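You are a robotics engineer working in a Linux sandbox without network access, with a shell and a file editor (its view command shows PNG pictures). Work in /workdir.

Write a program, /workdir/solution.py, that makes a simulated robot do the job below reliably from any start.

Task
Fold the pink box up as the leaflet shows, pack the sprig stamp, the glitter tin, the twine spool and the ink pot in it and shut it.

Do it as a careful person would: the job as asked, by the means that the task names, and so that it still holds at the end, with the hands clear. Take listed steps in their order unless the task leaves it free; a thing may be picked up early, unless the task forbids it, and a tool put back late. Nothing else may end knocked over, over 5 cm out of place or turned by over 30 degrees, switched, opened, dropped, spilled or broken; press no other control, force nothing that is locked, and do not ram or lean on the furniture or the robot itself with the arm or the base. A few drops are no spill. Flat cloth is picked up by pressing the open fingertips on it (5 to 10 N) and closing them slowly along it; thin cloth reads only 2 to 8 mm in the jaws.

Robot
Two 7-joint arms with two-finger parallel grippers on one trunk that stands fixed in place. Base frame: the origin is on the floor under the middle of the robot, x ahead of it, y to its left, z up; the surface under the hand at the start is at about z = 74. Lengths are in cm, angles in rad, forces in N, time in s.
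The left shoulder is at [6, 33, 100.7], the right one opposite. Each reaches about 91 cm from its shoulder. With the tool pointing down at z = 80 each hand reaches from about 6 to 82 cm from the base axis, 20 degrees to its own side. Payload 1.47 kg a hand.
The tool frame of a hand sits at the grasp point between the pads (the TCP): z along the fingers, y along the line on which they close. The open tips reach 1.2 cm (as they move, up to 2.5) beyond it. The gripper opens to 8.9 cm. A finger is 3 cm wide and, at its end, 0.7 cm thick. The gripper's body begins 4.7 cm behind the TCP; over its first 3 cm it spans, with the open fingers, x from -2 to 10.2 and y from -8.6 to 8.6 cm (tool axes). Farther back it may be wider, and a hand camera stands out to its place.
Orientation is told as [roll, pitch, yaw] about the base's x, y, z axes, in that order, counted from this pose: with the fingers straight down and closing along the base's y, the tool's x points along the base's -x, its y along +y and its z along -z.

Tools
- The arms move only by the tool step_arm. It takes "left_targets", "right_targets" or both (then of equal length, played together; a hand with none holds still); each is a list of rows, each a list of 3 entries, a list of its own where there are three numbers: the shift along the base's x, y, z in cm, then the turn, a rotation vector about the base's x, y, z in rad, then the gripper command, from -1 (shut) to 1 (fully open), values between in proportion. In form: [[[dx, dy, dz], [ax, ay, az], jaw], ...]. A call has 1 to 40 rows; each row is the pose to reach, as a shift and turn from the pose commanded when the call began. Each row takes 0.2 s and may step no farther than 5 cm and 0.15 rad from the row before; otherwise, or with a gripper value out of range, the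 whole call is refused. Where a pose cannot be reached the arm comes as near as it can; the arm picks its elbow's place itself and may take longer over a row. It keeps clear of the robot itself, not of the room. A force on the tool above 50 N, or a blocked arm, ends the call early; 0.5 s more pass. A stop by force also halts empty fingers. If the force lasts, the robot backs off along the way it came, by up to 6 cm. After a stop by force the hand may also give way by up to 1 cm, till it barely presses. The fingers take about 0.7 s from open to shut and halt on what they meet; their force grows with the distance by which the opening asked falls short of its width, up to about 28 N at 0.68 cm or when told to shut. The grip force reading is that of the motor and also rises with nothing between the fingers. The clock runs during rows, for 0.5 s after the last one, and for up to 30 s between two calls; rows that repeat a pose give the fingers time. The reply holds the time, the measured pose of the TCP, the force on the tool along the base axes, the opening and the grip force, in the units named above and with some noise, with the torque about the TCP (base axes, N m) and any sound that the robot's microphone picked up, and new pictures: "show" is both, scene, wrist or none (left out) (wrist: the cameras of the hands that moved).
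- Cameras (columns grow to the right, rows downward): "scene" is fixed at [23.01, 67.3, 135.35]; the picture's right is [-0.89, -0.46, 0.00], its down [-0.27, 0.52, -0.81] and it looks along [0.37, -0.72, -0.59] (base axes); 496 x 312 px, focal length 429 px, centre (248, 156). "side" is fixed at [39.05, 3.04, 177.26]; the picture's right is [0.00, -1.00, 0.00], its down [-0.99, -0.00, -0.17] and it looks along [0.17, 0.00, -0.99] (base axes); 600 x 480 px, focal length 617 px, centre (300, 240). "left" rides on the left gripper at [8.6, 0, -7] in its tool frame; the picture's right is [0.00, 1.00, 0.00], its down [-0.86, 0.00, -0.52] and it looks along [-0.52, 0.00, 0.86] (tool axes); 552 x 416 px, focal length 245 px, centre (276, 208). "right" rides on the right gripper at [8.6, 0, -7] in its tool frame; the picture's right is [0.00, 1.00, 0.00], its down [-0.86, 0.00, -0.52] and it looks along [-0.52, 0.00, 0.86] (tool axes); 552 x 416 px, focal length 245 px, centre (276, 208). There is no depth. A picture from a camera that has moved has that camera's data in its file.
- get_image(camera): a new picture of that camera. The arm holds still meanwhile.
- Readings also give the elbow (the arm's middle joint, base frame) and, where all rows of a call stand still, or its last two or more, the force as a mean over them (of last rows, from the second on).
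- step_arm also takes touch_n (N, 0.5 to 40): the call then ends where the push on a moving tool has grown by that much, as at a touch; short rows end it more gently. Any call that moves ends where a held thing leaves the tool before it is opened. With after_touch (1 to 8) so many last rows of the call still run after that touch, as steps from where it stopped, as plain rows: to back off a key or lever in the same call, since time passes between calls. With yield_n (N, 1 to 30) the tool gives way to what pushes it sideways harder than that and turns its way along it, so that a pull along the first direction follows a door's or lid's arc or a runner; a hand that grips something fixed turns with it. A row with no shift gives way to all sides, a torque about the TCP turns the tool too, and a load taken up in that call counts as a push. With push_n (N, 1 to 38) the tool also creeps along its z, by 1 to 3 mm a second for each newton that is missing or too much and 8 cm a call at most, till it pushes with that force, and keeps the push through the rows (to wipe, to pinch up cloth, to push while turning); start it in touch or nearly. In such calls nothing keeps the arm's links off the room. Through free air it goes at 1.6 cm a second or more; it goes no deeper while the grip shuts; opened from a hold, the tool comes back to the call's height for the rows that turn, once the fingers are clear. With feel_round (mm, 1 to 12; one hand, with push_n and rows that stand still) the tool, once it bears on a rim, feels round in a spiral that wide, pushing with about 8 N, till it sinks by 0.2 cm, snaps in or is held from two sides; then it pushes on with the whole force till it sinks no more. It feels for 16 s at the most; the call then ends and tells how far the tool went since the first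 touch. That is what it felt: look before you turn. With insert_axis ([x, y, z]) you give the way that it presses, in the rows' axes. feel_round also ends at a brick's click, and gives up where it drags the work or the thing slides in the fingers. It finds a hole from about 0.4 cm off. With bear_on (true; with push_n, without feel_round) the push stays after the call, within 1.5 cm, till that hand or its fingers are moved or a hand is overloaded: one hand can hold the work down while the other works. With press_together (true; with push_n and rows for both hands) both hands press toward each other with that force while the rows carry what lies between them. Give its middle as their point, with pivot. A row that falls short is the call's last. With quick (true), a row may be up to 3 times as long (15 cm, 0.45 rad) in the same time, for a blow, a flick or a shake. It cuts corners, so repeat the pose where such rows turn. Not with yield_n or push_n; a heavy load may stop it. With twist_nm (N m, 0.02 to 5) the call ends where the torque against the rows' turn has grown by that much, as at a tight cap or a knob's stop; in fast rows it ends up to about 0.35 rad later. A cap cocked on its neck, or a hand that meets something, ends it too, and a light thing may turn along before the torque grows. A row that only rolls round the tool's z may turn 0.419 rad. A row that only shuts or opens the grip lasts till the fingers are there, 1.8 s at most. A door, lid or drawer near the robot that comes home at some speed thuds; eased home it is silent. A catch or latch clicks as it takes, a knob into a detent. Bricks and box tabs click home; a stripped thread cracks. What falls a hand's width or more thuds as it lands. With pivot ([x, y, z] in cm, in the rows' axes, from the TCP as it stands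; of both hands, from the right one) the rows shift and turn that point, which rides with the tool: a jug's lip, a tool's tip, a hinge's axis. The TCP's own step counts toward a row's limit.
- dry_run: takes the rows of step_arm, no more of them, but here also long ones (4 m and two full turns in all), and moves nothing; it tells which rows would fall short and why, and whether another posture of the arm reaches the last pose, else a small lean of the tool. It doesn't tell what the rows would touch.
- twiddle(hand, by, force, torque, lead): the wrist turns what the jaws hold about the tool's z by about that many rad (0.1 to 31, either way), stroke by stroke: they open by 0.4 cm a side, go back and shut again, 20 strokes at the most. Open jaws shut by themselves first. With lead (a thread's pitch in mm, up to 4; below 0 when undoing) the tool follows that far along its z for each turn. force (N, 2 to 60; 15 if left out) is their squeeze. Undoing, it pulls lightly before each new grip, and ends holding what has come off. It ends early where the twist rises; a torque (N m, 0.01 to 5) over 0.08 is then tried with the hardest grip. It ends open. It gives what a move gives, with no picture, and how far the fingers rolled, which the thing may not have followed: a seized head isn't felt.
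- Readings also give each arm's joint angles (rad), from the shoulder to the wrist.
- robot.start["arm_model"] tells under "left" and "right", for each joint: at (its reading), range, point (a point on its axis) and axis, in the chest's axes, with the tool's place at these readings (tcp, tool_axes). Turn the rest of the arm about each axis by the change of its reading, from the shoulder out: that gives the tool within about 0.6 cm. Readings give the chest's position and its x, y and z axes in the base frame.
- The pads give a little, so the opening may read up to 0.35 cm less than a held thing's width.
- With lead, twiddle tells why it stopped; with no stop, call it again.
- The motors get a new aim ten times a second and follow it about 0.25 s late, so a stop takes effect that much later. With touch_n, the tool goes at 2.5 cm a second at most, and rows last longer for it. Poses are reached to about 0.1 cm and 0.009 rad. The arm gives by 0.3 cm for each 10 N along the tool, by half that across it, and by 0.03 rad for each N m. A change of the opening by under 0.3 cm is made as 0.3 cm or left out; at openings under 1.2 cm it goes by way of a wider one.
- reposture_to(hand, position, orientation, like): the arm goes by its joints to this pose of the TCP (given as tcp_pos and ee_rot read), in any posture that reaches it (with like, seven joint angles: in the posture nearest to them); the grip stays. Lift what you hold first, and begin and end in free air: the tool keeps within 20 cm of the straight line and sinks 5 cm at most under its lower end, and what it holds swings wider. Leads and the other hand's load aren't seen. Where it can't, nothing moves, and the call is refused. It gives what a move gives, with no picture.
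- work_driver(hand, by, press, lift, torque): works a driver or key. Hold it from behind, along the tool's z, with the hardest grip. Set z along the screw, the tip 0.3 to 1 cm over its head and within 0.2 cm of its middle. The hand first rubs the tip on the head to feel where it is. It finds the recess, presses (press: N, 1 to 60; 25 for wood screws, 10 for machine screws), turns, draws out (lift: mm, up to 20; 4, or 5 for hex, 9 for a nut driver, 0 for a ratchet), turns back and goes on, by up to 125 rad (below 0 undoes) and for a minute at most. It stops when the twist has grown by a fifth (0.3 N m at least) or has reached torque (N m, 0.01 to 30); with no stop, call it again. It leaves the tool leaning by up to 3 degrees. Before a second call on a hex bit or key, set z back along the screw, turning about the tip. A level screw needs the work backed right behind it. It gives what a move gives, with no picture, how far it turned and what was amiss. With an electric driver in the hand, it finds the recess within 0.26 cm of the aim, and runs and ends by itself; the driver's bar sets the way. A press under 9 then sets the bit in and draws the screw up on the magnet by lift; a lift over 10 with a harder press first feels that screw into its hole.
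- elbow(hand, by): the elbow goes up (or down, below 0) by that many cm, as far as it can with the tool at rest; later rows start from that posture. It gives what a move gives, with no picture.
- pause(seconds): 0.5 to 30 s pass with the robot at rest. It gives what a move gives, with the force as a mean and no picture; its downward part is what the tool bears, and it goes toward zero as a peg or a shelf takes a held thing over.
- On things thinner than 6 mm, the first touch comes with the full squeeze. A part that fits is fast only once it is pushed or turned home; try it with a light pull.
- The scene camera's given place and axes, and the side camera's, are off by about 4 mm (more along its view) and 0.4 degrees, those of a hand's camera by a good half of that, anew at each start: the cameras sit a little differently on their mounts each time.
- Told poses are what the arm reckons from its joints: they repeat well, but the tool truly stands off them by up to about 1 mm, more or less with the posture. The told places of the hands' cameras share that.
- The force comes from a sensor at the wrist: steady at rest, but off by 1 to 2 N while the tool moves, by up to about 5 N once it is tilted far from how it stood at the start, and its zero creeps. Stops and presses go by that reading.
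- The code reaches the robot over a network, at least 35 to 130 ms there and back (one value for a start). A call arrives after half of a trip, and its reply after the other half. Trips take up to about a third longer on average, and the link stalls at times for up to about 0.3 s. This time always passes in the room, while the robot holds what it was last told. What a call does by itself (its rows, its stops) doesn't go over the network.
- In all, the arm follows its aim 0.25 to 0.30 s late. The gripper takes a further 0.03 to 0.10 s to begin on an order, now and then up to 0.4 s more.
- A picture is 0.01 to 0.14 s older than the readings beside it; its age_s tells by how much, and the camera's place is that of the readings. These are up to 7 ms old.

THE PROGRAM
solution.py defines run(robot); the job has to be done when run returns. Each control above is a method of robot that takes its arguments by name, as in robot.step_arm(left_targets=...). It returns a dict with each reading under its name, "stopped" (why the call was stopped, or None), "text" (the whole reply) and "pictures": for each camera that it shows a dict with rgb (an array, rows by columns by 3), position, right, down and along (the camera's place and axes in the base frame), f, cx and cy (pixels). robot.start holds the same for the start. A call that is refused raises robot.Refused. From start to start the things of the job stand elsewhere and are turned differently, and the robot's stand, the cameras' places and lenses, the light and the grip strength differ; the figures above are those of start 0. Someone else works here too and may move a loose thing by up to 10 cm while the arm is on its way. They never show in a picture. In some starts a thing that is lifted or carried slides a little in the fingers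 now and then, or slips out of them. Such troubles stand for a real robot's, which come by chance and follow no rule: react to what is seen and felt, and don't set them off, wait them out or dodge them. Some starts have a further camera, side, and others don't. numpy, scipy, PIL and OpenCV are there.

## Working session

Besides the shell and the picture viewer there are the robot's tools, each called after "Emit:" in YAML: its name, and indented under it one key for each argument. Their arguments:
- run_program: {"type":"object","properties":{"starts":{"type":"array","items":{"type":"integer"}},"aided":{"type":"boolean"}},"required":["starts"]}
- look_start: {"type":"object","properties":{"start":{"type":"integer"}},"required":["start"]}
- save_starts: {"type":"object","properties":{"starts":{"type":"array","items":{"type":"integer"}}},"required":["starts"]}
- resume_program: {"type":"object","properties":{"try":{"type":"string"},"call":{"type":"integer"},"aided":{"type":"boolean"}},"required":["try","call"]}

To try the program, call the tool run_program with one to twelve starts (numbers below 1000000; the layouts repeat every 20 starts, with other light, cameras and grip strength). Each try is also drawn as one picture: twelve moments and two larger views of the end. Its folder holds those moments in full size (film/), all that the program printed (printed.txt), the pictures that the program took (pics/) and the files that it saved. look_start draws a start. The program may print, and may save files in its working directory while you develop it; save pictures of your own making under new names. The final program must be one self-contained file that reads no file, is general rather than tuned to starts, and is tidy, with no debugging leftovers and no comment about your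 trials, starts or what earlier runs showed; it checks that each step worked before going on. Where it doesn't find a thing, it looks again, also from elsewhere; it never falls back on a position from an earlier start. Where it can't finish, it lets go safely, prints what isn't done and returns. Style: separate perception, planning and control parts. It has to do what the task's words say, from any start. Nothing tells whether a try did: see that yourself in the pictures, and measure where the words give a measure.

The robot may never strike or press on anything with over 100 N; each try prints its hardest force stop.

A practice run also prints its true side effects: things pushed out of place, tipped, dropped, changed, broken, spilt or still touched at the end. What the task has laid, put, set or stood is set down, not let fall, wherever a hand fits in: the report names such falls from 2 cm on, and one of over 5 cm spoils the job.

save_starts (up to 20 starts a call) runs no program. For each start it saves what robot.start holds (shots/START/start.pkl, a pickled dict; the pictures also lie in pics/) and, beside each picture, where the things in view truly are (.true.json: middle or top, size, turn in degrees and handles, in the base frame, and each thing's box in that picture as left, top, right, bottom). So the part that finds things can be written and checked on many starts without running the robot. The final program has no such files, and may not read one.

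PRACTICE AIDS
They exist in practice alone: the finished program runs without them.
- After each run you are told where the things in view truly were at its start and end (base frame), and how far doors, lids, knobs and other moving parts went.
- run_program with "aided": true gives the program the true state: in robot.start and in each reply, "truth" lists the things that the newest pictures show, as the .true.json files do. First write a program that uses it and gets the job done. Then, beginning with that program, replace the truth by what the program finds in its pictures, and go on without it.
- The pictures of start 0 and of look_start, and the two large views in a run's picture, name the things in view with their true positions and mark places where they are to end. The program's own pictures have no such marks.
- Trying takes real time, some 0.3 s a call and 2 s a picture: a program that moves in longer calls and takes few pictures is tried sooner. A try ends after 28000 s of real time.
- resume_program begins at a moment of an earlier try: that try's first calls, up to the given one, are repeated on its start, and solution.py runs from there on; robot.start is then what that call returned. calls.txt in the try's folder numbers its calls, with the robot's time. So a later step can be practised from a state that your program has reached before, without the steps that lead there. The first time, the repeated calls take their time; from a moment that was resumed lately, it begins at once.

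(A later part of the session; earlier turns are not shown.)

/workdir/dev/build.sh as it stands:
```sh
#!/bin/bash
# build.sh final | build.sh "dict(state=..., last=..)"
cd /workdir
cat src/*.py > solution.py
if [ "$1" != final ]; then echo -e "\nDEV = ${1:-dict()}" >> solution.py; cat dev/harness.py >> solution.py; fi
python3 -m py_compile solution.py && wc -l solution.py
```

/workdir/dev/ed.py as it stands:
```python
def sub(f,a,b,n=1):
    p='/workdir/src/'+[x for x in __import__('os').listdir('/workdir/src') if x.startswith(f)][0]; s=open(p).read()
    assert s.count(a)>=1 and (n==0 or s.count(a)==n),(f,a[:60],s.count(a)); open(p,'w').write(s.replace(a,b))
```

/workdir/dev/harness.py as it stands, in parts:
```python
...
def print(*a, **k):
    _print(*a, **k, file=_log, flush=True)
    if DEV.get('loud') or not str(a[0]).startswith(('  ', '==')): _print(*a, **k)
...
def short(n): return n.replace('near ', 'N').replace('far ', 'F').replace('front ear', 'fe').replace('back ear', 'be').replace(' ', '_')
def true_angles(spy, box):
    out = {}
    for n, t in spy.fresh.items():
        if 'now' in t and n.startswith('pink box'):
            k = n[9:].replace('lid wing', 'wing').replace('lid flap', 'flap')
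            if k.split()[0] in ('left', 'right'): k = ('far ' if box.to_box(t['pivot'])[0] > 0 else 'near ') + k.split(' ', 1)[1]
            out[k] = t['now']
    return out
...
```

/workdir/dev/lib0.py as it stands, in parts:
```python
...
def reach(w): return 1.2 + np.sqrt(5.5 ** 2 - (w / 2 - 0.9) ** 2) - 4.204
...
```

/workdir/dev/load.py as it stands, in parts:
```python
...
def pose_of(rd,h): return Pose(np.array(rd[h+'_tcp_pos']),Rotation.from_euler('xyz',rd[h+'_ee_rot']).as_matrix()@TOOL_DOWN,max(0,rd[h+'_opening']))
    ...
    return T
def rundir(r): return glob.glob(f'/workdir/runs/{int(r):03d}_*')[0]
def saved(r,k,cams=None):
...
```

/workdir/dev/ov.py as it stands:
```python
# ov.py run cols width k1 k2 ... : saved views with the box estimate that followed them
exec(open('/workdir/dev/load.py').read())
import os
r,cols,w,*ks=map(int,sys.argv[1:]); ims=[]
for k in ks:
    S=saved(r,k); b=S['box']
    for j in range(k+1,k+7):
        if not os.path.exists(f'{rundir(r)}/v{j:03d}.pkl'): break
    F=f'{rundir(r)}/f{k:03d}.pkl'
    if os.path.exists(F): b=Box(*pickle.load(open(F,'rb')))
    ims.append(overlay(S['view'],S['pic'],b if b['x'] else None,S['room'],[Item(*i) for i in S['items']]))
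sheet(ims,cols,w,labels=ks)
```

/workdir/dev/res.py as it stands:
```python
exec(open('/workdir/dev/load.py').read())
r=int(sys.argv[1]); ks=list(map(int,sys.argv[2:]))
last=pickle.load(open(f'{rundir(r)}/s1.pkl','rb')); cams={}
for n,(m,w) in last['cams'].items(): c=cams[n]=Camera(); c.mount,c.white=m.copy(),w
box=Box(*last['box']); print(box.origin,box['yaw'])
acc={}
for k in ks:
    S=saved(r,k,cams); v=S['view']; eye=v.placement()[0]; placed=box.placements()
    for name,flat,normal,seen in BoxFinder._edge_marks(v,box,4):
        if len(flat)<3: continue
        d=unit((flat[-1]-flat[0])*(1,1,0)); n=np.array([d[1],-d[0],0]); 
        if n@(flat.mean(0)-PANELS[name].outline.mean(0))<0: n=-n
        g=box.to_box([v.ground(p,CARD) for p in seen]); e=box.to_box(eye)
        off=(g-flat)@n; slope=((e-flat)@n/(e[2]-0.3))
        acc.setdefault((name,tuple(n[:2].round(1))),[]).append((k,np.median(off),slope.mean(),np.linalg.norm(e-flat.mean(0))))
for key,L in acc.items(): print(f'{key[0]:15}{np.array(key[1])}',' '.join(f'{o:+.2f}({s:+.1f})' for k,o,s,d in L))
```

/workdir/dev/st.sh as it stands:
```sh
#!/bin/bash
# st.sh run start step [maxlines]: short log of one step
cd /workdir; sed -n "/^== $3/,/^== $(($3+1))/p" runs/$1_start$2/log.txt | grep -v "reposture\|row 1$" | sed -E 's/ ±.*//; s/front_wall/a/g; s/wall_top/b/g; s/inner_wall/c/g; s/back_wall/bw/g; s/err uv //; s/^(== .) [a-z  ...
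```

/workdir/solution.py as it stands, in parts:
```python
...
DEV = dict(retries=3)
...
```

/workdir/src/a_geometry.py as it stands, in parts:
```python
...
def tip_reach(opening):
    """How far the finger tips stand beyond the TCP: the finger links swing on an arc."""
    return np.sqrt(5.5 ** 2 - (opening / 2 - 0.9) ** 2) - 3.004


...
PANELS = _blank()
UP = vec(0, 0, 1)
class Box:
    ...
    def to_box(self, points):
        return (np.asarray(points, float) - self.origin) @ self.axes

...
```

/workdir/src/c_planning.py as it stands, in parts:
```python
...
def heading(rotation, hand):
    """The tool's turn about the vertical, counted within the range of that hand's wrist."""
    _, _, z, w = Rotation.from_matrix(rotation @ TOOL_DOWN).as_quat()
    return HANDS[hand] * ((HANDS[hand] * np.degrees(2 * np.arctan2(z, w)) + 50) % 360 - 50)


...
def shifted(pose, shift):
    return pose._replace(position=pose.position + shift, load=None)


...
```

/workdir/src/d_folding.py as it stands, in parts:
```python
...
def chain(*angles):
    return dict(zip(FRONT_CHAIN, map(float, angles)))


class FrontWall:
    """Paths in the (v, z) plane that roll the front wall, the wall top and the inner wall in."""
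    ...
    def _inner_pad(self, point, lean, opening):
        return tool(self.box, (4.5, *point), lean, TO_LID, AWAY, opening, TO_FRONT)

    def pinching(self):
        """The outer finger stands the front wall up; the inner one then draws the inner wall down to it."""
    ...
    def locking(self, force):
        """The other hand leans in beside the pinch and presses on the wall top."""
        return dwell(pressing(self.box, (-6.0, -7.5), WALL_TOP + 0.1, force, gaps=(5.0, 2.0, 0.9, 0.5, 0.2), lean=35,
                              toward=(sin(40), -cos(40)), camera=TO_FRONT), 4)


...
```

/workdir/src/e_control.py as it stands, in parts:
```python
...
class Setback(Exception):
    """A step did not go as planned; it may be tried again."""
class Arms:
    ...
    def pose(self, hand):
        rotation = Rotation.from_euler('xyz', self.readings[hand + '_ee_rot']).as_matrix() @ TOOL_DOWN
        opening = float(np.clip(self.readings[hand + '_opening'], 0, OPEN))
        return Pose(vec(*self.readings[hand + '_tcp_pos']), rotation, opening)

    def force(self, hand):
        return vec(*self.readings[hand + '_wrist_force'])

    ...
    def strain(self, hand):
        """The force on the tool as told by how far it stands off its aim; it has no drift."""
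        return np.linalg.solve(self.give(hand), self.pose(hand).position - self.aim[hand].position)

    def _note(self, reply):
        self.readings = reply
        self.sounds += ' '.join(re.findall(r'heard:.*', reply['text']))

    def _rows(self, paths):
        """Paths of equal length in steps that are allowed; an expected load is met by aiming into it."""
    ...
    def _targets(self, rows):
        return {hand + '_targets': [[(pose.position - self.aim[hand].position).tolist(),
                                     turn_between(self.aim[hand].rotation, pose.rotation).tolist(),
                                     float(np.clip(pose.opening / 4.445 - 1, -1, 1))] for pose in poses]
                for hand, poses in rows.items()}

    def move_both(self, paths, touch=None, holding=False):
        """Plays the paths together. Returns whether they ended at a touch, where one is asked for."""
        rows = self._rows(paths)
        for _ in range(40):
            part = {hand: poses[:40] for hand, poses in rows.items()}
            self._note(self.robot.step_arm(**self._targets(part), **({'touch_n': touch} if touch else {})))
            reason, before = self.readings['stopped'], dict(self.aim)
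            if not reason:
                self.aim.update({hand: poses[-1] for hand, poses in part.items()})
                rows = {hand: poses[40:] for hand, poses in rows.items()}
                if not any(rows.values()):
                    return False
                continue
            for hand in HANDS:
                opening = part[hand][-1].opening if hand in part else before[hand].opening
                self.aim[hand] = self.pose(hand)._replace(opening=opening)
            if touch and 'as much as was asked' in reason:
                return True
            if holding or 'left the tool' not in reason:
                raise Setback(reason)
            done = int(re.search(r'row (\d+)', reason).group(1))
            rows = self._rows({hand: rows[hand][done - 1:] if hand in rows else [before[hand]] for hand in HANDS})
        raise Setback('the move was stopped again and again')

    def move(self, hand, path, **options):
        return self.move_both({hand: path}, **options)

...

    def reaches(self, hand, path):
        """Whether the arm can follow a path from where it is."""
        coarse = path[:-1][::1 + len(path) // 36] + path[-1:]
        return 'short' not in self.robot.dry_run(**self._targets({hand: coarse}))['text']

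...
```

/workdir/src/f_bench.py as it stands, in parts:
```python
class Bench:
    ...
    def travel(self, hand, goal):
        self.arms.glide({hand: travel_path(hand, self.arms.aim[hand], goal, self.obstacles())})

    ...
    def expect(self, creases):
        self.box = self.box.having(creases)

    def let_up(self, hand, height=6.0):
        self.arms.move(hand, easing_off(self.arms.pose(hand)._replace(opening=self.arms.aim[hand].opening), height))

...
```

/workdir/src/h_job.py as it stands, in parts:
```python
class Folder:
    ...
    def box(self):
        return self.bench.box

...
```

```bash
cd /workdir; sed -i "s|def rundir(r): return glob.glob(f'/workdir/runs/{int(r):03d}_\*')\[0\]|def rundir(r):\n    r,_,s=str(r).partition(':'); return glob.glob(f'/workdir/runs/{int(r):03d}_start{s or chr(42)}')[0]|" dev/load.py; sed -i "s|r,cols,w,\*ks=map(int,sys.argv\[1:\]); ims=\[\]|r=sys.argv[1]; cols,w,*ks=map(int,sys.argv[2:]); ims=[]|" dev/ov.py; sed -i "s|r=int(sys.argv\[1\])|r=sys.argv[1]|" dev/res.py; python3 dev/ov.py 58:15 2 552 47 48 49 50
```

```text
(no output)
```

View /workdir/v/m.png

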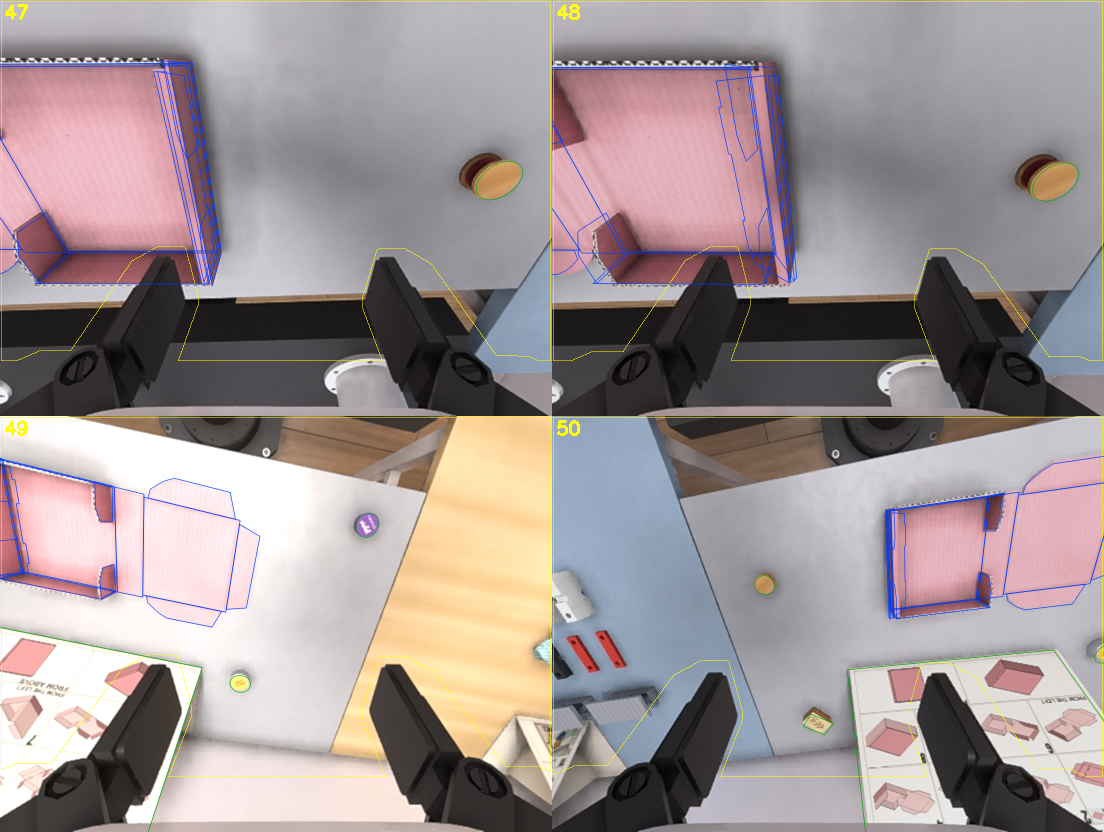

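```bash
cd /workdir; echo 0; dev/st.sh 058 0 2 | sed -n '9,40p' | grep -v " L \|side=[0-9/?-]* *$" | sed -E 's/[NF]side=[0-9/?-]+//g'; echo 3; dev/st.sh 058 3 2 | sed -n '30,36p'| sed -E 's/[NF]side=[0-9/?-]+//g'; for s in 0 10 13 9; do echo "flap $s"; dev/st.sh 058 $s 3 | sed -E 's/ (b|c|Nbe|Fbe)=[0-9/?-]+//g' | grep -B1 "flap=[0-9]*/[1-9]\|!!" | grep -v "^--" | head -9; done
```

```text
0
v45 c206 F ag 0.98 [0.09 0.03] yaw -0.4 a=30/28 b=7/8 c=-0/1   Nbe=91/97
v46 c211 F ag 0.98 [-0.05 0.02] yaw -0.5 a=53/51 b=45/41 c=42/53   Nbe=91/97
!!: the inner wall has sprung out
== 2 (call 228, t 540)
v50 c233 F ag 0.99 [0.1 0.14] yaw -1.0 c=70/61
!!: the fingers did not close on the front wall
 [261] stopped in row 6 (right hand): the held thing left the tool
== 2 (call 263, t 628)
 [277] stopped in row 7 (left hand): the held thing left the tool
 [284] stopped in row 4 (left hand): the held thing left the tool
 [296] heard: click, click
v65 c300 F ag 1.00 [0. 0.22] yaw -0.3 a=88/90 b=90/78 c=90/101   Nbe=91/83
v66 c304 F ag 0.99 [-0.09 0.14] yaw -0.4 a=88/89 b=99/88 c=90/91   Nbe=91/83
== 3 (call 305, t 719)
3
v58 c272 F ag 0.99 [-0.04 -0.13] yaw -0.2 c=-7/1 
v59 c278 L ag 1.00 [0.14 0.07] yaw -0.3 c=-7/1  
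v60 c282 F ag 0.99 [ 0.11 -0.37] yaw -0.0 c=-7/1 
v61 c287 F ag 0.99 [ 0.13 -0.2 ] yaw -0.2 a=15/15 b=3/1 c=4/1  
v62 c292 F ag 0.98 [ 0.04 -0.75] yaw -0.5 a=58/50 b=50/58 c=41/33   Nbe=91/100
 [293] stopped in row 30 (right hand): the held thing left the tool
!!: the fingers did not close on the front wall
flap 0
v81 c361 L ag 0.98 [0.07 0.17] yaw -0.8 bw=9/9
v82 c367 L ag 0.98 [ 0.15 -0. ] yaw -1.1 base=8/? bw=0/9 flap=6/30
!!: the flap does not come up
flap 10
v89 c382 L ag 0.97 [0.21 0.18] yaw -0.1 bw=9/10
v90 c388 L ag 0.98 [0.15 0.02] yaw -0.4 base=9/? bw=0/9 flap=3/28
!!: the flap does not come up
== 3 (call 392, t 926)
 survey v94 box [57.1 7.1] 269.0 [ 0.1 -0.03] yaw 0.0 bw=9/? flap=27/28 Fwing=91/93 Nwing=82/91
v96 c409 L ag 0.99 [ 0.1 -0.13] yaw -0.4 base=15/? bw=0/9 Nwing=91/91
v97 c414 L ag 0.98 [ 0.13 -0.02] yaw -0.4 base=9/? bw=0/9 flap=6/28
!!: the flap does not come up
flap 13
v85 c386 L ag 0.99 [-0.05 0.06] yaw 0.2 bw=8/9
v86 c392 L ag 0.98 [-0.5 -0.07] yaw 0.3 base=8/? bw=0/8 flap=6/32
!!: the flap does not come up
== 3 (call 396, t 991)
 survey v88 box [55.9 7.2] 268.5 [ 0. -0.12] yaw -0.5 bw=11/? flap=21/32 Fwing=94/90 Nwing=94/91
v89 c402 L ag 0.98 [-0.03 -0.4 ] yaw -0.0 base=11/? bw=0/8 flap=21/32 Fwing=88/90
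v90 c407 L ag 0.98 [ 0.05 -0.37] yaw 0.0 base=13/? bw=0/8 flap=21/32 Fwing=93/94
v91 c412 L ag 0.98 [-0. -0.29] yaw -0.0 base=17/? bw=0/8 flap=21/32 Nwing=93/91
v92 c417 L ag 0.98 [0.07 0.1 ] yaw -0.0 base=11/? bw=0/8 flap=35/32
flap 9
v56 c254 L ag 0.98 [0.09 0.29] yaw 0.2 bw=8/9 flap=7/0
v57 c260 L ag 0.98 [ 0.12 -0. ] yaw 0.3 base=8/? bw=0/8 flap=33/28
v58 c264 L ag 0.98 [ 0.13 -0.05] yaw 0.4 base=8/? bw=0/8 flap=45/43
```

```bash
cd /workdir; grep -h -B4 -A7 "fell short by 10.1" runs/058_start7/log.txt | sed -E 's/ ±.*//; s/ (wall_top|inner_wall)=[0-9/?-]+//g' | cut -c1-220; echo; grep -h -B4 -A6 "fell short by 23.7" runs/058_start10/log.txt | cut -c1-220; echo;  grep -h -B3 -A2 "not where it was" runs/058_start7/log.txt | cut -c1-220; grep -B4 -A1 "lay the blank square yet" runs/058_start0/log.txt | cut -c1-200
```

```text
  look v73 c341 L ag 0.98 sd 0.10 err uv [ 0.03 -0.11] yaw -0.5 base=8/? back_wall=0/8 Fwing=94/95 Nwing=-10/0
  look v74 c345 L ag 0.99 sd 0.06 err uv [-0.05  0.24] yaw -0.0 back_wall=11/9 Nwing=-10/0
   [349] right hand out of reach, approached as far as the arm can: row 3 (row 3: joint 4 at its end (1 is at the shoulder); short by 0.4 cm and 0.0 rad)
   [350] right hand out of reach, approached as far as the arm can: row 1 (row 1: the arm would meet the robot's body; short by 1.9 cm and 0.0 rad)
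Could not fold the wings and the flap up yet: the right hand fell short by 10.1 cm and 1.70 rad
   [351] right hand out of reach, approached as far as the arm can: row 4 (row 4: the arm would meet the robot's body; short by 0.9 cm and 0.0 rad)
While drawing back: the left hand fell short by 8.1 cm and 0.00 rad
While drawing back: the right hand fell short by 9.0 cm and 0.00 rad
== 3 fold the wings and the flap up (call 354, t 868)
   [357] reposture right [ 0.2  -0.32 -0.04  1.97  0.03  1.64 -2.81] 
  survey v76 box [37.   7.2] 270.3 err uv [-0.05  0.  ] yaw 0.3 back_wall=8/? flap=-3/0 Fwing=96/95 Nwing=26/28
  look v77 c363 L ag 1.00 sd 0.09 err uv [-0.05 -0.13] yaw -0.3 base=9/? back_wall=0/8 Fwing=100/95

   [99] right hand out of reach, approached as far as the arm can: row 24 (row 24: the arm is stretched; short by 0.4 cm and 0.052 rad)
  look v27 c100 L ag 1.00 sd 0.05 err uv [ 0.   -0.24] yaw -1.1 Fbe=-0/0 ±2
  look v28 c109 L ag 1.00 sd 0.05 err uv [ 0.07 -0.29] yaw -0.8 Fbe=91/90 ±1
   [110] right hand out of reach, approached as far as the arm can: row 1 (row 1: the arm is stretched; short by 1.6 cm and 0.0 rad)
Could not fold the ears up yet: the right hand fell short by 23.7 cm and 3.14 rad
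   [111] right hand out of reach, approached as far as the arm can: row 5 (row 5: the arm is stretched; short by 1.0 cm and 0.0 rad)
While drawing back: the left hand fell short by 5.4 cm and 0.01 rad
While drawing back: the right hand fell short by 6.3 cm and 0.01 rad
== 1 fold the ears up (call 114, t 258)
  survey v32 box [57.1  7.1] 271.7 err uv [ 0.05 -0.01] yaw -0.3 Ffe=92/90 Fbe=91/? Nfe=96/90 Nbe=0/0
  look v33 c125 L ag 0.99 sd 0.05 err uv [ 0.01 -0.01] yaw -0.8 

   [451] left hand out of reach, approached as far as the arm can: row 1
   [452] reposture left [ 0.23 -0.34 -0.07  1.97  0.03  1.63 -2.8 ] 
  survey v102 box [40.5  6.7] 269.8 err uv [-0.03  0.09] yaw 0.8 wall_top=90/82 inner_wall=90/97 back_wall=44/? tin[37.  3.]e0.2/0.91 pot[45.  9.]e0.2/0.90 spo[ 62. -27.]e0.1/0.86 sta[52. 40.]e0.2/0.86
Could not pack the items yet: the sprig stamp is not where it was
end call 459 t 1086 views 103
  pick v3 right twine spool [ 73.77 -30.81] yaw 332 tilt 0 w 3.36 [-0.13  0.29]
  pick v4 left ink pot [59.36 29.52] yaw 27 tilt 0 w 3.52 [ 0.26 -0.08]
  pick v5 left glitter tin [68.68 29.41] yaw 27 tilt 0 w 4.28 [0.38 0.11]
   [51] stopped in row 3 (right hand): the held thing left the tool; the commanded pose is now the measured one
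Could not lay the blank square yet: stopped in row 3 (right hand): the held thing left the tool; the commanded pose is now the measured one
== 0 lay the blank square (call 53, t 79)
```

```bash
cd /workdir; cat > dev/q.py <<'E'
# q.py run:start hand k0 k1 : joint angles at saved views
exec(open('/workdir/dev/load.py').read())
r,h,a,b=sys.argv[1:]
for k in range(int(a),int(b)+1):
    d=pickle.load(open(f'{rundir(r)}/v{k:03d}.pkl','rb')); x=d['rd']
    print(k,d['n'],np.array(x[h+'_joint angles']),np.array(x[h+'_tcp_pos']).round(0),round(heading(pose_of(x,h).rotation,h)))
E
python3 dev/q.py 58:10 right 20 30; python3 dev/q.py 58:7 right 68 76; sed -n '/^== 2/,/^== 3/p' runs/058_start0/log.txt | sed -n '12,19p' | cut -c1-200; sed -n 44,53p runs/058_start0/calls.txt; python3 dev/ov.py 58:0 2 552 46 47
```

```text
20 66 [ 0.12 -0.06 -0.18  1.78 -0.01  1.42 -2.93] [ 52. -36. 108.] -15
21 69 [ 0.3   0.49  0.13  1.88  0.84  0.7  -0.24] [57. -1. 84.] -179
22 72 [ 0.27  0.64  0.19  1.88  0.95  0.57 -0.41] [57. -1. 76.] -179
23 81 [ 0.27  0.64  0.19  1.88  0.94  0.57 -0.41] [57. -1. 76.] -179
24 83 [ 0.27  0.64  0.19  1.88  0.94  0.57 -0.41] [57. -1. 76.] -179
25 92 [ 0.27  0.64  0.19  1.88  0.94  0.57 -0.41] [57. -1. 76.] -179
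26 97 [ 0.47  0.33 -0.13  1.84  0.06  0.97  0.29] [ 57. -14.  89.] -179
27 100 [ 0.42  1.2   0.35  0.49 -0.29  1.45 -2.53] [69.  3. 86.] -2
28 109 [ 0.49  1.29  0.12  0.36 -0.08  1.47 -2.63] [69.  3. 84.] 1
29 116 [ 0.13 -0.33  0.01  1.97  0.04  1.63 -2.82] [ 40. -27. 110.] -10
30 117 [ 0.13 -0.33  0.01  1.97  0.04  1.63 -2.82] [ 40. -27. 110.] -10
68 319 [ 0.2  -0.33 -0.05  1.98  0.03  1.63 -2.81] [ 40. -27. 110.] -10
69 326 [ 0.2  -0.33 -0.05  1.98  0.03  1.63 -2.81] [ 40. -27. 110.] -10
70 327 [ 0.2  -0.33 -0.05  1.98  0.03  1.63 -2.81] [ 40. -27. 110.] -10
71 330 [ 1.75 -0.89 -1.72  2.38 -0.17  0.63 -3.03] [ 49. -20.  86.] 0
72 336 [ 0.86 -0.06 -0.44  2.45 -0.01  0.78  2.01] [ 42. -17.  85.] -271
73 341 [ 0.9  -0.05 -0.48  2.44 -0.01  0.79  2.  ] [ 42. -17.  85.] -270
74 345 [ 0.71 -1.62 -1.6   3.13 -0.96  1.15  0.56] [ 25. -20.  86.] -180
75 358 [ 0.2  -0.32 -0.04  1.97  0.03  1.64 -2.81] [ 40. -27. 110.] -10
76 359 [ 0.2  -0.32 -0.04  1.97  0.03  1.64 -2.81] [ 40. -27. 110.] -10
Could not raise the sides and roll the front wall in yet: the inner wall has sprung out
   [227] left hand out of reach, approached as far as the arm can: row 1
   [228] reposture left [ 0.2  -0.33 -0.05  1.97  0.03  1.63 -2.81] 
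== 2 raise the sides and roll the front wall in (call 228, t 540)
  survey v49 box [56.5  9. ] 271.7 err uv [0.21 0.04] yaw -1.3 front_wall=47/50 wall_top=38/33 inner_wall=70/61 Fside=50/? Nside=56/56
  look v50 c233 F ag 0.99 sd 0.04 err uv [0.1  0.14] yaw -1.0 inner_wall=70/61
  survey v52 box [56.1  7.4] 270.6 err uv [0.33 0.11] yaw -0.4 front_wall=35/41 wall_top=50/37 inner_wall=66/64 Fside=50/? Nside=53/54
  look v53 c240 L ag 0.95 sd 0.05 err uv [-0.26  0.15] yaw 0.7 
44 62.5 s step_arm
45 62.6 s dry_run
46 66.0 s step_arm
47 66.0 s get_image
48 67.9 s step_arm
49 69.6 s step_arm
50 71.7 s step_arm
51 73.1 s step_arm
52 75.1 s step_arm
53 78.7 s step_arm
```

View /workdir/v/m.png

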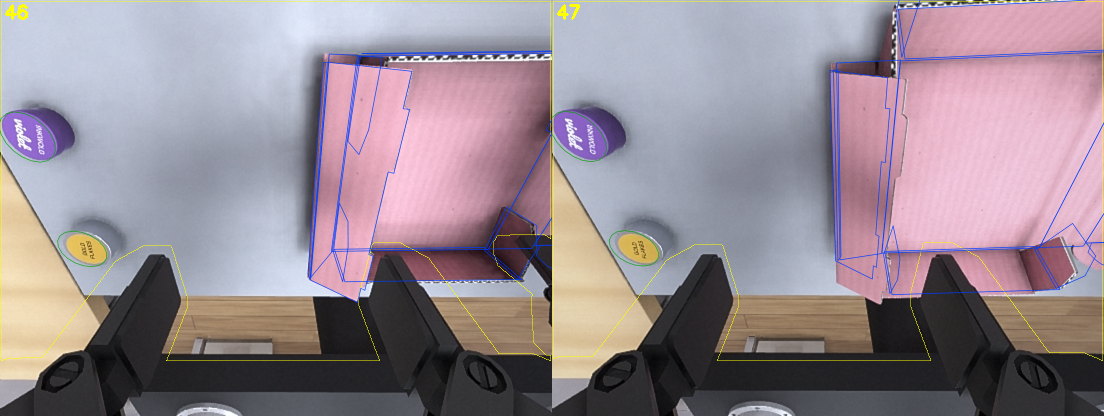

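```bash
cd /workdir; sed -n 108,114p runs/058_start10/calls.txt; sed -n 348,354p runs/058_start7/calls.txt; cat >> dev/harness.py <<'E'
def peek(spy, job, tag='', cam=None):
    b = job.bench; a = b.arms; spy.fresh = {}; spy.get_image(camera=cam or b.front_hand); A = true_angles(spy, b.box); t = spy.fresh.get('pink box')
    def hand(h): p = a.pose(h); return f"{b.box.to_box(p.position + p.rotation[:, 2] * tip_reach(p.opening))} w{p.opening:.2f} f{(a.force(h) @ b.box.axes).round(0)}"
    print(tag, 'F', hand(b.front_hand), 'L', hand(b.lid_hand), ' '.join(f'{short(n)}={A[n]:.0f}' for n in PANELS if n in A and any(k in n for k in DEV.get('show', ('',)))), t and b.box.to_box(t['centre'])[:2])
E
cat > dev/x.py <<'E'
wall = FrontWall(bench.box); P = wall.pinching(); print(len(P), wall.angles)
for a, b in ((0, 13), (13, 17), (17, 21), (21, 26), (26, 30), (30, 34), (34, 42)):
    arms.move(F, P[a:b]); peek(spy, job, f'p{b}')
bench.expect({**chain(90, 90, 90), 'near side': 90.0, 'far side': 90.0})
bench.let_up(L, 8); peek(spy, job, 'off')
aside = shifted(wall.locking(0)[0], bench.box.axes @ (0, 22, 2))
bench.travel(L, shifted(arms.aim[L], bench.box.axes @ (0, 10, 2))); bench.travel(L, aside)
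Q = wall.locking(30)
arms.move(L, Q[:7]); peek(spy, job, 'l7'); arms.move(L, Q[7:]); peek(spy, job, 'l')
E
dev/build.sh "dict(state='/workdir/runs/058_start0/v046.pkl', snippet='/workdir/dev/x.py', show=('wall t','front w','inner','side'))"
```

```text
108 244.8 s step_arm
109 244.9 s get_image
110 245.9 s step_arm
111 247.9 s step_arm
112 253.9 s step_arm
113 256.1 s step_arm
114 257.5 s step_arm
348 854.9 s step_arm
349 856.3 s step_arm
350 857.1 s step_arm
351 858.5 s step_arm
352 864.3 s step_arm
353 866.5 s step_arm
354 868.1 s step_arm
2107 solution.py
```

Emit:
resume_program:
  try: "058_start0"
  call: 211
  aided: true

```text
start 0: the program ran to its end; ended at 521 s after 23 calls; force stops 0; side effects: kit box front is still touched; kit box roll is still touched; kit box inner is still touched; picture: runs/059_start0/film.png
truly, at the start (base frame, cm): pink box middle [54.3, -2.1, 74.1], turned 157.0 degrees; sprig stamp middle [63.8, -23.6, 75.1], turned 163.0 degrees; pink box inside top [54.2, -2.3, 74.3], turned 157.0 degrees; glitter tin middle [68.3, 29.3, 75.0], turned -11.0 degrees; twine spool middle [73.9, -31.1, 75.0], turned -50.0 degrees; ink pot middle [59.1, 29.6, 75.0], turned 159.0 degrees; pink box lid middle [46.4, -20.9, 74.1], turned to -0.0 degrees (shut 90.0, open 0.0); pink box right lid wing middle [37.1, -17.3, 74.1], turned to 0.0 degrees (shut 90.0, open 0.0); pink box right front ear middle [48.4, 11.9, 74.1], turned to -0.0 degrees (shut 90.0, open 0.0); pink box lid flap middle [42.7, -29.6, 74.1], turned to 0.0 degrees (shut 90.0, open 0.0); pink box back wall middle [50.2, -11.8, 74.1], turned to -0.0 degrees (shut 90.0, open 0.0); pink box right back ear middle [40.2, -7.5, 74.1], turned to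 0.0 degrees (shut 90.0, open 0.0); pink box left lid wing middle [55.4, -25.0, 74.1], turned to 0.0 degrees (shut 90.0, open 0.0); pink box right side middle [44.2, 2.1, 74.1], turned to 0.0 degrees (shut 90.0, open 0.0); pink box wall top middle [59.3, 9.9, 74.1], turned to -0.0 degrees (shut 90.0, open 0.0); pink box inner wall middle [60.3, 12.2, 74.1], turned to 0.0 degrees (shut 90.0, open 0.0)
truly, at the end (base frame, cm): pink box middle [56.6, 6.6, 74.2], turned -179.0 degrees; sprig stamp middle [55.6, -43.2, 75.1], turned 165.0 degrees; pink box inside top [56.6, 6.4, 74.3], turned -179.0 degrees; glitter tin middle [49.3, 38.6, 75.0], turned -11.0 degrees; twine spool middle [66.2, -41.8, 75.0], turned -50.0 degrees; ink pot middle [59.9, 38.5, 75.1], turned 160.0 degrees; pink box left front ear middle [62.4, 14.5, 76.5], turned to 89.8 degrees (shut 90.0, open 0.0); pink box wall top middle [56.5, 14.4, 78.8], turned to 67.5 degrees (shut 90.0, open 0.0); pink box inner wall middle [56.5, 14.1, 76.7], turned to 112.5 degrees (shut 90.0, open 0.0); pink box front wall middle [56.5, 14.8, 76.4], turned to 90.2 degrees (shut 90.0, open 0.0); pink box right front ear middle [50.7, 14.4, 76.5], turned to 89.8 degrees (shut 90.0, open 0.0); pink box right side middle [47.9, 6.5, 76.4], turned to 88.2 degrees (shut 90.0, open 0.0); pink box left side middle [65.3, 6.7, 76.4], turned to 88.2 degrees (shut 90.0, open 0.0); pink box right back ear middle [50.5, -1.3, 76.5], turned to 90.3 degrees (shut 90.0, open 0.0); pink box left back ear middle [62.9, -1.1, 76.5], turned to 90.8 degrees (shut 90.0, open 0.0); pink box back wall middle [56.7, -3.8, 74.2], turned to -0.0 degrees (shut 90.0, open 0.0)
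truly, parts that move: pink box lid turns from 90 (shut) to 0 (open) degrees: -0 at the start, -0 to -0 on the way, 0 at the end; pink box right lid wing turns from 90 (shut) to 0 (open) degrees: 0 at the start, 0 to 0.1 on the way, 0.1 at the end; pink box right front ear turns from 90 (shut) to 0 (open) degrees: -0 at the start, -0 to 150.8 on the way, 89.8 at the end; pink box lid flap turns from 90 (shut) to 0 (open) degrees: 0 at the start, 0 to 0.3 on the way, 0.3 at the end; pink box back wall turns from 90 (shut) to 0 (open) degrees: -0 at the start, -0 to 0.7 on the way, -0 at the end; pink box right back ear turns from 90 (shut) to 0 (open) degrees: 0 at the start, 0 to 151.2 on the way, 90.3 at the end; pink box left lid wing turns from 90 (shut) to 0 (open) degrees: 0 at the start, -0.1 to 0.1 on the way, -0.1 at the end; pink box right side turns from 90 (shut) to 0 (open) degrees: 0 at the start, 0 to 92.1 on the way, 88.2 at the end
42 [np.float64(52.79107950815787), np.float64(45.249442651397075), np.float64(42.34812445508177)]
p13 F [ 4.46 -5.64  4.84] w6.28 f[ 1. -2. -1.] L [-0.53  7.2   3.29] w8.89 f[-3.  1. 23.] front_wall=86 wall_top=41 inner_wall=53 Fside=92 Nside=92 [ 0.05 -0.02]
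p17 F [ 4.47 -6.37  4.45] w4.40 f[ 1. -2. -0.] L [-0.54  7.17  3.29] w8.89 f[-3.  1. 22.] front_wall=87 wall_top=41 inner_wall=53 Fside=92 Nside=92 [ 0.05 -0.02]
p21 F [ 4.52 -6.57  3.22] w3.44 f[-0. -2.  4.] L [-0.55  7.15  3.28] w8.89 f[-2.  1. 22.] front_wall=90 wall_top=53 inner_wall=67 Fside=92 Nside=92 [ 0.05 -0.02]
p26 F [ 4.56 -7.18  2.07] w2.24 f[-1. -1.  4.] L [-0.57  7.11  3.32] w8.89 f[-4.  0. 26.] front_wall=89 wall_top=63 inner_wall=91 Fside=91 Nside=92 [0.15 0.08]
p30 F [ 4.61 -7.29  1.9 ] w2.04 f[-1. -2.  4.] L [-0.6   7.12  3.29] w8.89 f[-4.  1. 26.] front_wall=89 wall_top=64 inner_wall=95 Fside=92 Nside=92 [0.15 0.08]
p34 F [ 4.64 -7.5   1.82] w1.60 f[ 0. -2.  4.] L [-0.6   7.12  3.29] w8.89 f[-4.  1. 26.] front_wall=90 wall_top=64 inner_wall=103 Fside=92 Nside=92 [0.15 0.08]
p42 F [ 4.61 -7.79  1.77] w0.92 f[ 2. -2.  2.] L [-0.59  7.12  3.29] w8.89 f[-4.  0. 25.] front_wall=90 wall_top=65 inner_wall=114 Fside=92 Nside=92 [0.15 0.08]
off F [ 4.59 -7.7   1.75] w0.92 f[ 0. -1.  4.] L [-0.64  7.12 11.04] w8.88 f[-1.  0.  0.] front_wall=90 wall_top=65 inner_wall=114 Fside=88 Nside=88 [0.05 0.08]
l7 F [ 4.57 -7.67  1.74] w0.92 f[-0. -1.  4.] L [-6.01 -7.54  5.21] w0.00 f[-1. -0.  8.] front_wall=90 wall_top=65 inner_wall=114 Fside=88 Nside=88 [0.05 0.18]
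l F [ 4.57 -7.67  1.72] w0.92 f[ 1. -0.  3.] L [-6.01 -7.52  5.11] w0.00 f[-1. -2. 26.] front_wall=90 wall_top=68 inner_wall=112 Fside=88 Nside=88 [0.05 0.18]
```

```bash
cd /workdir; cat > dev/x.py <<'E'
wall = FrontWall(bench.box); P = wall.pinching()
arms.move(F, P)
bench.expect({**chain(90, 90, 90), 'near side': 90.0, 'far side': 90.0})
bench.let_up(L, 8)
aside = shifted(wall.locking(0)[0], bench.box.axes @ (0, 22, 2))
bench.travel(L, shifted(arms.aim[L], bench.box.axes @ (0, 10, 2))); bench.travel(L, aside)
arms.move(L, wall.locking(30)); peek(spy, job, 'l')
for w in (1.4, 0.6, 1.4, 3):
    arms.move(F, [wall._inner_pad((max(w, 1) / 2 - 7.8, 1.6), 0, max(w, 1))._replace(opening=w)] * 4); peek(spy, job, f'w{w}')
bench.let_up(L, 5); peek(spy, job, 'off')
E
dev/build.sh "dict(state='/workdir/runs/058_start0/v046.pkl', snippet='/workdir/dev/x.py', show=('wall t','front w','inner'), loud=True)"
```

```text
2107 solution.py
```

Emit:
resume_program:
  try: "058_start0"
  call: 211
  aided: true

```text
start 0: the program ran to its end; ended at 524 s after 17 calls; force stops 0; side effects: none; picture: runs/060_start0/film.png
truly, at the start (base frame, cm): pink box middle [54.3, -2.1, 74.1], turned 157.0 degrees; sprig stamp middle [63.8, -23.6, 75.1], turned 163.0 degrees; pink box inside top [54.2, -2.3, 74.3], turned 157.0 degrees; glitter tin middle [68.3, 29.3, 75.0], turned -11.0 degrees; twine spool middle [73.9, -31.1, 75.0], turned -50.0 degrees; ink pot middle [59.1, 29.6, 75.0], turned 159.0 degrees; pink box lid middle [46.4, -20.9, 74.1], turned to -0.0 degrees (shut 90.0, open 0.0); pink box right lid wing middle [37.1, -17.3, 74.1], turned to 0.0 degrees (shut 90.0, open 0.0); pink box right front ear middle [48.4, 11.9, 74.1], turned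 to -0.0 degrees (shut 90.0, open 0.0); pink box lid flap middle [42.7, -29.6, 74.1], turned to 0.0 degrees (shut 90.0, open 0.0); pink box back wall middle [50.2, -11.8, 74.1], turned to -0.0 degrees (shut 90.0, open 0.0); pink box right back ear middle [40.2, -7.5, 74.1], turned to 0.0 degrees (shut 90.0, open 0.0); pink box left lid wing middle [55.4, -25.0, 74.1], turned to 0.0 degrees (shut 90.0, open 0.0); pink box right side middle [44.2, 2.1, 74.1], turned to 0.0 degrees (shut 90.0, open 0.0); pink box wall top middle [59.3, 9.9, 74.1], turned to -0.0 degrees (shut 90.0, open 0.0); pink box inner wall middle [60.3, 12.2, 74.1], turned to 0.0 degrees (shut 90.0, open 0.0)
truly, at the end (base frame, cm): pink box middle [56.6, 6.8, 74.2], turned -179.0 degrees; sprig stamp middle [55.6, -43.2, 75.1], turned 165.0 degrees; pink box inside top [56.6, 6.7, 74.3], turned -179.0 degrees; glitter tin middle [49.3, 38.6, 75.0], turned -11.0 degrees; twine spool middle [66.2, -41.8, 75.0], turned -50.0 degrees; ink pot middle [59.9, 38.5, 75.1], turned 160.0 degrees; pink box left front ear middle [62.3, 14.8, 76.5], turned to 89.7 degrees (shut 90.0, open 0.0); pink box wall top middle [56.5, 14.7, 78.7], turned to 80.5 degrees (shut 90.0, open 0.0); pink box inner wall middle [56.5, 14.3, 76.5], turned to 98.5 degrees (shut 90.0, open 0.0); pink box front wall middle [56.5, 15.0, 76.4], turned to 89.4 degrees (shut 90.0, open 0.0); pink box left side middle [65.3, 7.0, 76.4], turned to 88.7 degrees (shut 90.0, open 0.0); pink box right front ear middle [50.6, 14.6, 76.5], turned to 89.7 degrees (shut 90.0, open 0.0); pink box right side middle [47.9, 6.7, 76.4], turned to 88.7 degrees (shut 90.0, open 0.0); pink box left back ear middle [62.9, -0.9, 76.5], turned to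 90.7 degrees (shut 90.0, open 0.0); pink box right back ear middle [50.6, -1.1, 76.5], turned to 90.2 degrees (shut 90.0, open 0.0); pink box back wall middle [56.8, -3.6, 74.2], turned to -0.1 degrees (shut 90.0, open 0.0)
truly, parts that move: pink box lid turns from 90 (shut) to 0 (open) degrees: -0 at the start, -0 to -0 on the way, -0 at the end; pink box right lid wing turns from 90 (shut) to 0 (open) degrees: 0 at the start, 0 to 0.1 on the way, 0.1 at the end; pink box right front ear turns from 90 (shut) to 0 (open) degrees: -0 at the start, -0 to 89.9 on the way, 89.7 at the end; pink box lid flap turns from 90 (shut) to 0 (open) degrees: 0 at the start, 0 to 0 on the way, 0 at the end; pink box back wall turns from 90 (shut) to 0 (open) degrees: -0 at the start, -0.1 to -0 on the way, -0.1 at the end; pink box right back ear turns from 90 (shut) to 0 (open) degrees: 0 at the start, 0 to 97.7 on the way, 90.2 at the end; pink box left lid wing turns from 90 (shut) to 0 (open) degrees: 0 at the start, 0 to 0 on the way, 0 at the end; pink box right side turns from 90 (shut) to 0 (open) degrees: 0 at the start, 0 to 92 on the way, 88.7 at the end
l F [ 4.55 -7.73  1.93] w0.92 f[ 1. -1.  3.] L [-5.98 -7.55  5.06] w0.00 f[ 1.  1. 22.] front_wall=90 wall_top=67 inner_wall=113 [0.05 0.08]
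w1.4 F [ 4.49 -7.81  1.67] w1.36 f[-0.  0. -0.] L [-5.98 -7.56  5.04] w0.00 f[ 1.  1. 22.] front_wall=90 wall_top=70 inner_wall=109 [0.05 0.08]
w0.6 F [ 4.47 -7.81  1.66] w0.96 f[ 1.  1. -0.] L [-5.99 -7.54  5.01] w0.00 f[ 1.  1. 22.] front_wall=90 wall_top=72 inner_wall=108 [0.05 0.08]
   [223] heard: click, click
w1.4 F [ 4.45 -7.79  1.67] w1.36 f[-0.  0. -0.] L [-6.01 -7.48  4.93] w0.00 f[ 1.  1. 21.] front_wall=90 wall_top=80 inner_wall=98 [0.05 0.08]
w3 F [ 4.42 -7.81  1.73] w2.96 f[-0.  0.  0.] L [-6.01 -7.48  4.93] w0.00 f[ 1.  1. 21.] front_wall=90 wall_top=81 inner_wall=98 [0.05 0.08]
off F [ 4.44 -7.79  1.57] w2.96 f[ 0. -0.  0.] L [-6.02 -7.47  9.87] w0.00 f[-0. -0.  1.] front_wall=89 wall_top=80 inner_wall=98 [ 0.05 -0.02]
```

```bash
cd /workdir; cat > /tmp/e.py <<'E'
exec(open('/workdir/dev/ed.py').read())
sub('e', '''    def move_both(self, paths, touch=None, holding=False):
        """Plays the paths together. Returns whether they ended at a touch, where one is asked for."""
        rows = self._rows(paths)
        for _ in range(40):
            part = {hand: poses[:40] for hand, poses in rows.items()}
            self._note(self.robot.step_arm(**self._targets(part), **({'touch_n': touch} if touch else {})))
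            reason, before = self.readings['stopped'], dict(self.aim)
            if not reason:
''', '''    def move_both(self, paths, touch=None, holding=False):
        """Plays the paths together. Returns whether they ended at a touch, where one is asked for."""
        rows, shortfalls = self._rows(paths), 0
        for _ in range(40):
            part = {hand: poses[:40] for hand, poses in rows.items()}
            self._note(self.robot.step_arm(**self._targets(part), **({'touch_n': touch} if touch else {})))
            reason, before = self.readings['stopped'], dict(self.aim)
            short = re.search(r'out of reach.*?row (\\d+).*', self.readings['text'])
            if short and not reason:
                done, shortfalls = int(short.group(1)), shortfalls + 1
                for hand, poses in part.items():
                    self.aim[hand] = self.pose(hand)._replace(opening=poses[done - 1].opening)
                if shortfalls > 4:
                    raise Setback(short.group(0))
                if not any(poses[done:] for poses in rows.values()):
                    return False
                rows = self._rows({hand: poses[done:] for hand, poses in rows.items()})
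                continue
            if not reason:
''')
sub('e', '''    def reaches(self''', '''    def bear_down(self, hand, force):
        """Adds to a downward push what it lacks of the force."""
        for _ in range(3):
            missing = force - self.force(hand)[2]
            if missing > 3:
                self.move(hand, [self.aim[hand]._replace(load=UP * min(missing, 12))] * 3)

    def reaches(self''')
E
python3 /tmp/e.py; cat > dev/x.py <<'E'
wall = FrontWall(bench.box); P = wall.pinching()
arms.move(F, P)
bench.expect({**chain(90, 90, 90), 'near side': 90.0, 'far side': 90.0})
bench.let_up(L, 8)
aside = shifted(wall.locking(0)[0], bench.box.axes @ (0, 22, 2))
bench.travel(L, shifted(arms.aim[L], bench.box.axes @ (0, 10, 2))); bench.travel(L, aside)
arms.move(L, wall.locking(30)); peek(spy, job, 'l'); print(arms.strain(L)); arms.bear_down(L, 38); peek(spy, job, 'l'); print(arms.strain(L))
for w in (1.4, 0.6, 1.4, 3):
    arms.move(F, [wall._inner_pad((max(w, 1) / 2 - 7.8, 1.6), 0, max(w, 1))._replace(opening=w)] * 4); arms.bear_down(L, 38); peek(spy, job, f'w{w}')
bench.let_up(L, 5); peek(spy, job, 'off')
r = spy.step_arm(left_targets=[[[4.5*k,0,3*min(k,4)*0+0.0],[0,0,0],1] for k in range(0)] or [[[0,0,4*k],[0,0,0],1] for k in (1,2,3)])
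r = spy.step_arm(left_targets=[[[0,0,4*k],[0,0,0],1] for k in range(1,20)]); print(r['stopped'], r['left_tcp_pos'], r['time_s'], r['text'][:300])
r = spy.step_arm(left_targets=[[[0,0,0],[0,0,0],1]]*3); print(r['stopped'], r['left_tcp_pos'], r['time_s'])
r = spy.step_arm(left_targets=[[[0,0,-3],[0,0,0],1]]*3); print(r['stopped'], r['left_tcp_pos'], r['time_s'])
E
dev/build.sh "dict(state='/workdir/runs/058_start0/v046.pkl', snippet='/workdir/dev/x.py', show=('wall t','front w','inner'), loud=True)"
```

```text
2125 solution.py
```

Emit:
resume_program:
  try: "058_start0"
  call: 211
  aided: true

```text
start 0: the program ran to its end; ended at 533 s after 24 calls; force stops 0; side effects: none; picture: runs/061_start0/film.png
truly, at the start (base frame, cm): pink box middle [54.3, -2.1, 74.1], turned 157.0 degrees; sprig stamp middle [63.8, -23.6, 75.1], turned 163.0 degrees; pink box inside top [54.2, -2.3, 74.3], turned 157.0 degrees; glitter tin middle [68.3, 29.3, 75.0], turned -11.0 degrees; twine spool middle [73.9, -31.1, 75.0], turned -50.0 degrees; ink pot middle [59.1, 29.6, 75.0], turned 159.0 degrees; pink box lid middle [46.4, -20.9, 74.1], turned to -0.0 degrees (shut 90.0, open 0.0); pink box right lid wing middle [37.1, -17.3, 74.1], turned to 0.0 degrees (shut 90.0, open 0.0); pink box right front ear middle [48.4, 11.9, 74.1], turned to -0.0 degrees (shut 90.0, open 0.0); pink box lid flap middle [42.7, -29.6, 74.1], turned to 0.0 degrees (shut 90.0, open 0.0); pink box back wall middle [50.2, -11.8, 74.1], turned to -0.0 degrees (shut 90.0, open 0.0); pink box right back ear middle [40.2, -7.5, 74.1], turned to 0.0 degrees (shut 90.0, open 0.0); pink box left lid wing middle [55.4, -25.0, 74.1], turned to 0.0 degrees (shut 90.0, open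 0.0); pink box right side middle [44.2, 2.1, 74.1], turned to 0.0 degrees (shut 90.0, open 0.0); pink box wall top middle [59.3, 9.9, 74.1], turned to -0.0 degrees (shut 90.0, open 0.0); pink box inner wall middle [60.3, 12.2, 74.1], turned to 0.0 degrees (shut 90.0, open 0.0)
truly, at the end (base frame, cm): pink box middle [56.6, 6.8, 74.2], turned -179.0 degrees; sprig stamp middle [55.6, -43.2, 75.1], turned 165.0 degrees; pink box inside top [56.6, 6.6, 74.3], turned -179.0 degrees; glitter tin middle [49.3, 38.6, 75.0], turned -11.0 degrees; twine spool middle [66.2, -41.8, 75.0], turned -50.0 degrees; ink pot middle [59.9, 38.5, 75.1], turned 160.0 degrees; pink box right front ear middle [50.7, 14.5, 76.4], turned to 89.6 degrees (shut 90.0, open 0.0); pink box wall top middle [56.5, 14.6, 78.6], turned to 92.4 degrees (shut 90.0, open 0.0); pink box right side middle [47.9, 6.6, 76.4], turned to 89.4 degrees (shut 90.0, open 0.0); pink box inner wall middle [56.5, 14.2, 76.4], turned to 86.7 degrees (shut 90.0, open 0.0); pink box front wall middle [56.5, 14.9, 76.4], turned to 89.4 degrees (shut 90.0, open 0.0); pink box left front ear middle [62.3, 14.7, 76.4], turned to 89.6 degrees (shut 90.0, open 0.0); pink box right back ear middle [50.6, -1.1, 76.4], turned to 90.3 degrees (shut 90.0, open 0.0); pink box left side middle [65.3, 6.9, 76.4], turned to 89.4 degrees (shut 90.0, open 0.0); pink box left back ear middle [62.8, -1.0, 76.4], turned to 90.7 degrees (shut 90.0, open 0.0); pink box back wall middle [56.7, -3.7, 74.2], turned to -0.0 degrees (shut 90.0, open 0.0)
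truly, parts that move: pink box lid turns from 90 (shut) to 0 (open) degrees: -0 at the start, -0 to -0 on the way, 0 at the end; pink box right lid wing turns from 90 (shut) to 0 (open) degrees: 0 at the start, 0 to 0.1 on the way, 0.1 at the end; pink box right front ear turns from 90 (shut) to 0 (open) degrees: -0 at the start, -0 to 90.1 on the way, 89.6 at the end; pink box lid flap turns from 90 (shut) to 0 (open) degrees: 0 at the start, 0 to 0 on the way, 0 at the end; pink box back wall turns from 90 (shut) to 0 (open) degrees: -0 at the start, -0.1 to -0 on the way, -0 at the end; pink box right back ear turns from 90 (shut) to 0 (open) degrees: 0 at the start, 0 to 97.6 on the way, 90.3 at the end; pink box left lid wing turns from 90 (shut) to 0 (open) degrees: 0 at the start, 0 to 0 on the way, 0 at the end; pink box right side turns from 90 (shut) to 0 (open) degrees: 0 at the start, 0 to 92 on the way, 89.4 at the end
l F [ 4.46 -7.68  1.76] w0.92 f[1. 0. 3.] L [-6.02 -7.63  5.14] w0.00 f[ 0. -1. 23.] front_wall=90 wall_top=66 inner_wall=113 [0.05 0.18]
[ 0.75 -1.12 25.44]
   [220] heard: click, click
l F [ 4.46 -7.67  1.62] w0.96 f[ 2.  2. -0.] L [-6.05 -7.59  4.98] w0.00 f[ 0.  0. 37.] front_wall=90 wall_top=80 inner_wall=100 [0.05 0.08]
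[ 0.48 -1.41 40.47]
w1.4 F [ 4.41 -7.8   1.67] w1.36 f[ 0. -0.  0.] L [-6.07 -7.5   4.85] w0.00 f[ 1.  1. 36.] front_wall=90 wall_top=92 inner_wall=89 [0.05 0.08]
w0.6 F [ 4.43 -7.76  1.68] w0.96 f[-2.  1.  0.] L [-6.07 -7.53  4.84] w0.00 f[ 1. -0. 35.] front_wall=90 wall_top=93 inner_wall=87 [0.05 0.08]
w1.4 F [ 4.45 -7.8   1.66] w1.36 f[ 0.  0. -0.] L [-6.07 -7.5   4.83] w0.00 f[ 1.  1. 35.] front_wall=90 wall_top=94 inner_wall=87 [0.05 0.08]
w3 F [ 4.41 -7.79  1.72] w2.96 f[ 0.  0. -0.] L [-6.07 -7.5   4.83] w0.00 f[ 0.  1. 35.] front_wall=90 wall_top=94 inner_wall=87 [0.05 0.08]
off F [ 4.46 -7.8   1.61] w2.96 f[ 0.  0. -0.] L [-6.05 -7.43  9.83] w0.00 f[-0. -0.  0.] front_wall=89 wall_top=92 inner_wall=87 [ 0.05 -0.02]
   [233] left hand out of reach, approached as far as the arm can: row 7 (row 7: the arm is stretched; short by 1.1 cm and 0.0 rad)
None [60.88, 14.71, 117.01] 530.0 time_s: 530.0
left_tcp_pos: [60.88, 14.71, 117.01]
left_ee_rot: [-0.002, -0.002, -3.135]
left_wrist_force: [0.4, -0.1, -0.5]
left_moment: [0.03, 0.04, 0.03]
left_opening: 8.88
left_grasp_force: 0.0
left_joint angles: [0.442, 0.744, -0.525, 0.374, 0.394, 2.065, 0.237]
left_elbow: [28.1, 25.51, 119.2]
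None [60.85, 14.69, 117.02] 531.2
None [60.85, 14.68, 114.04] 532.5
```

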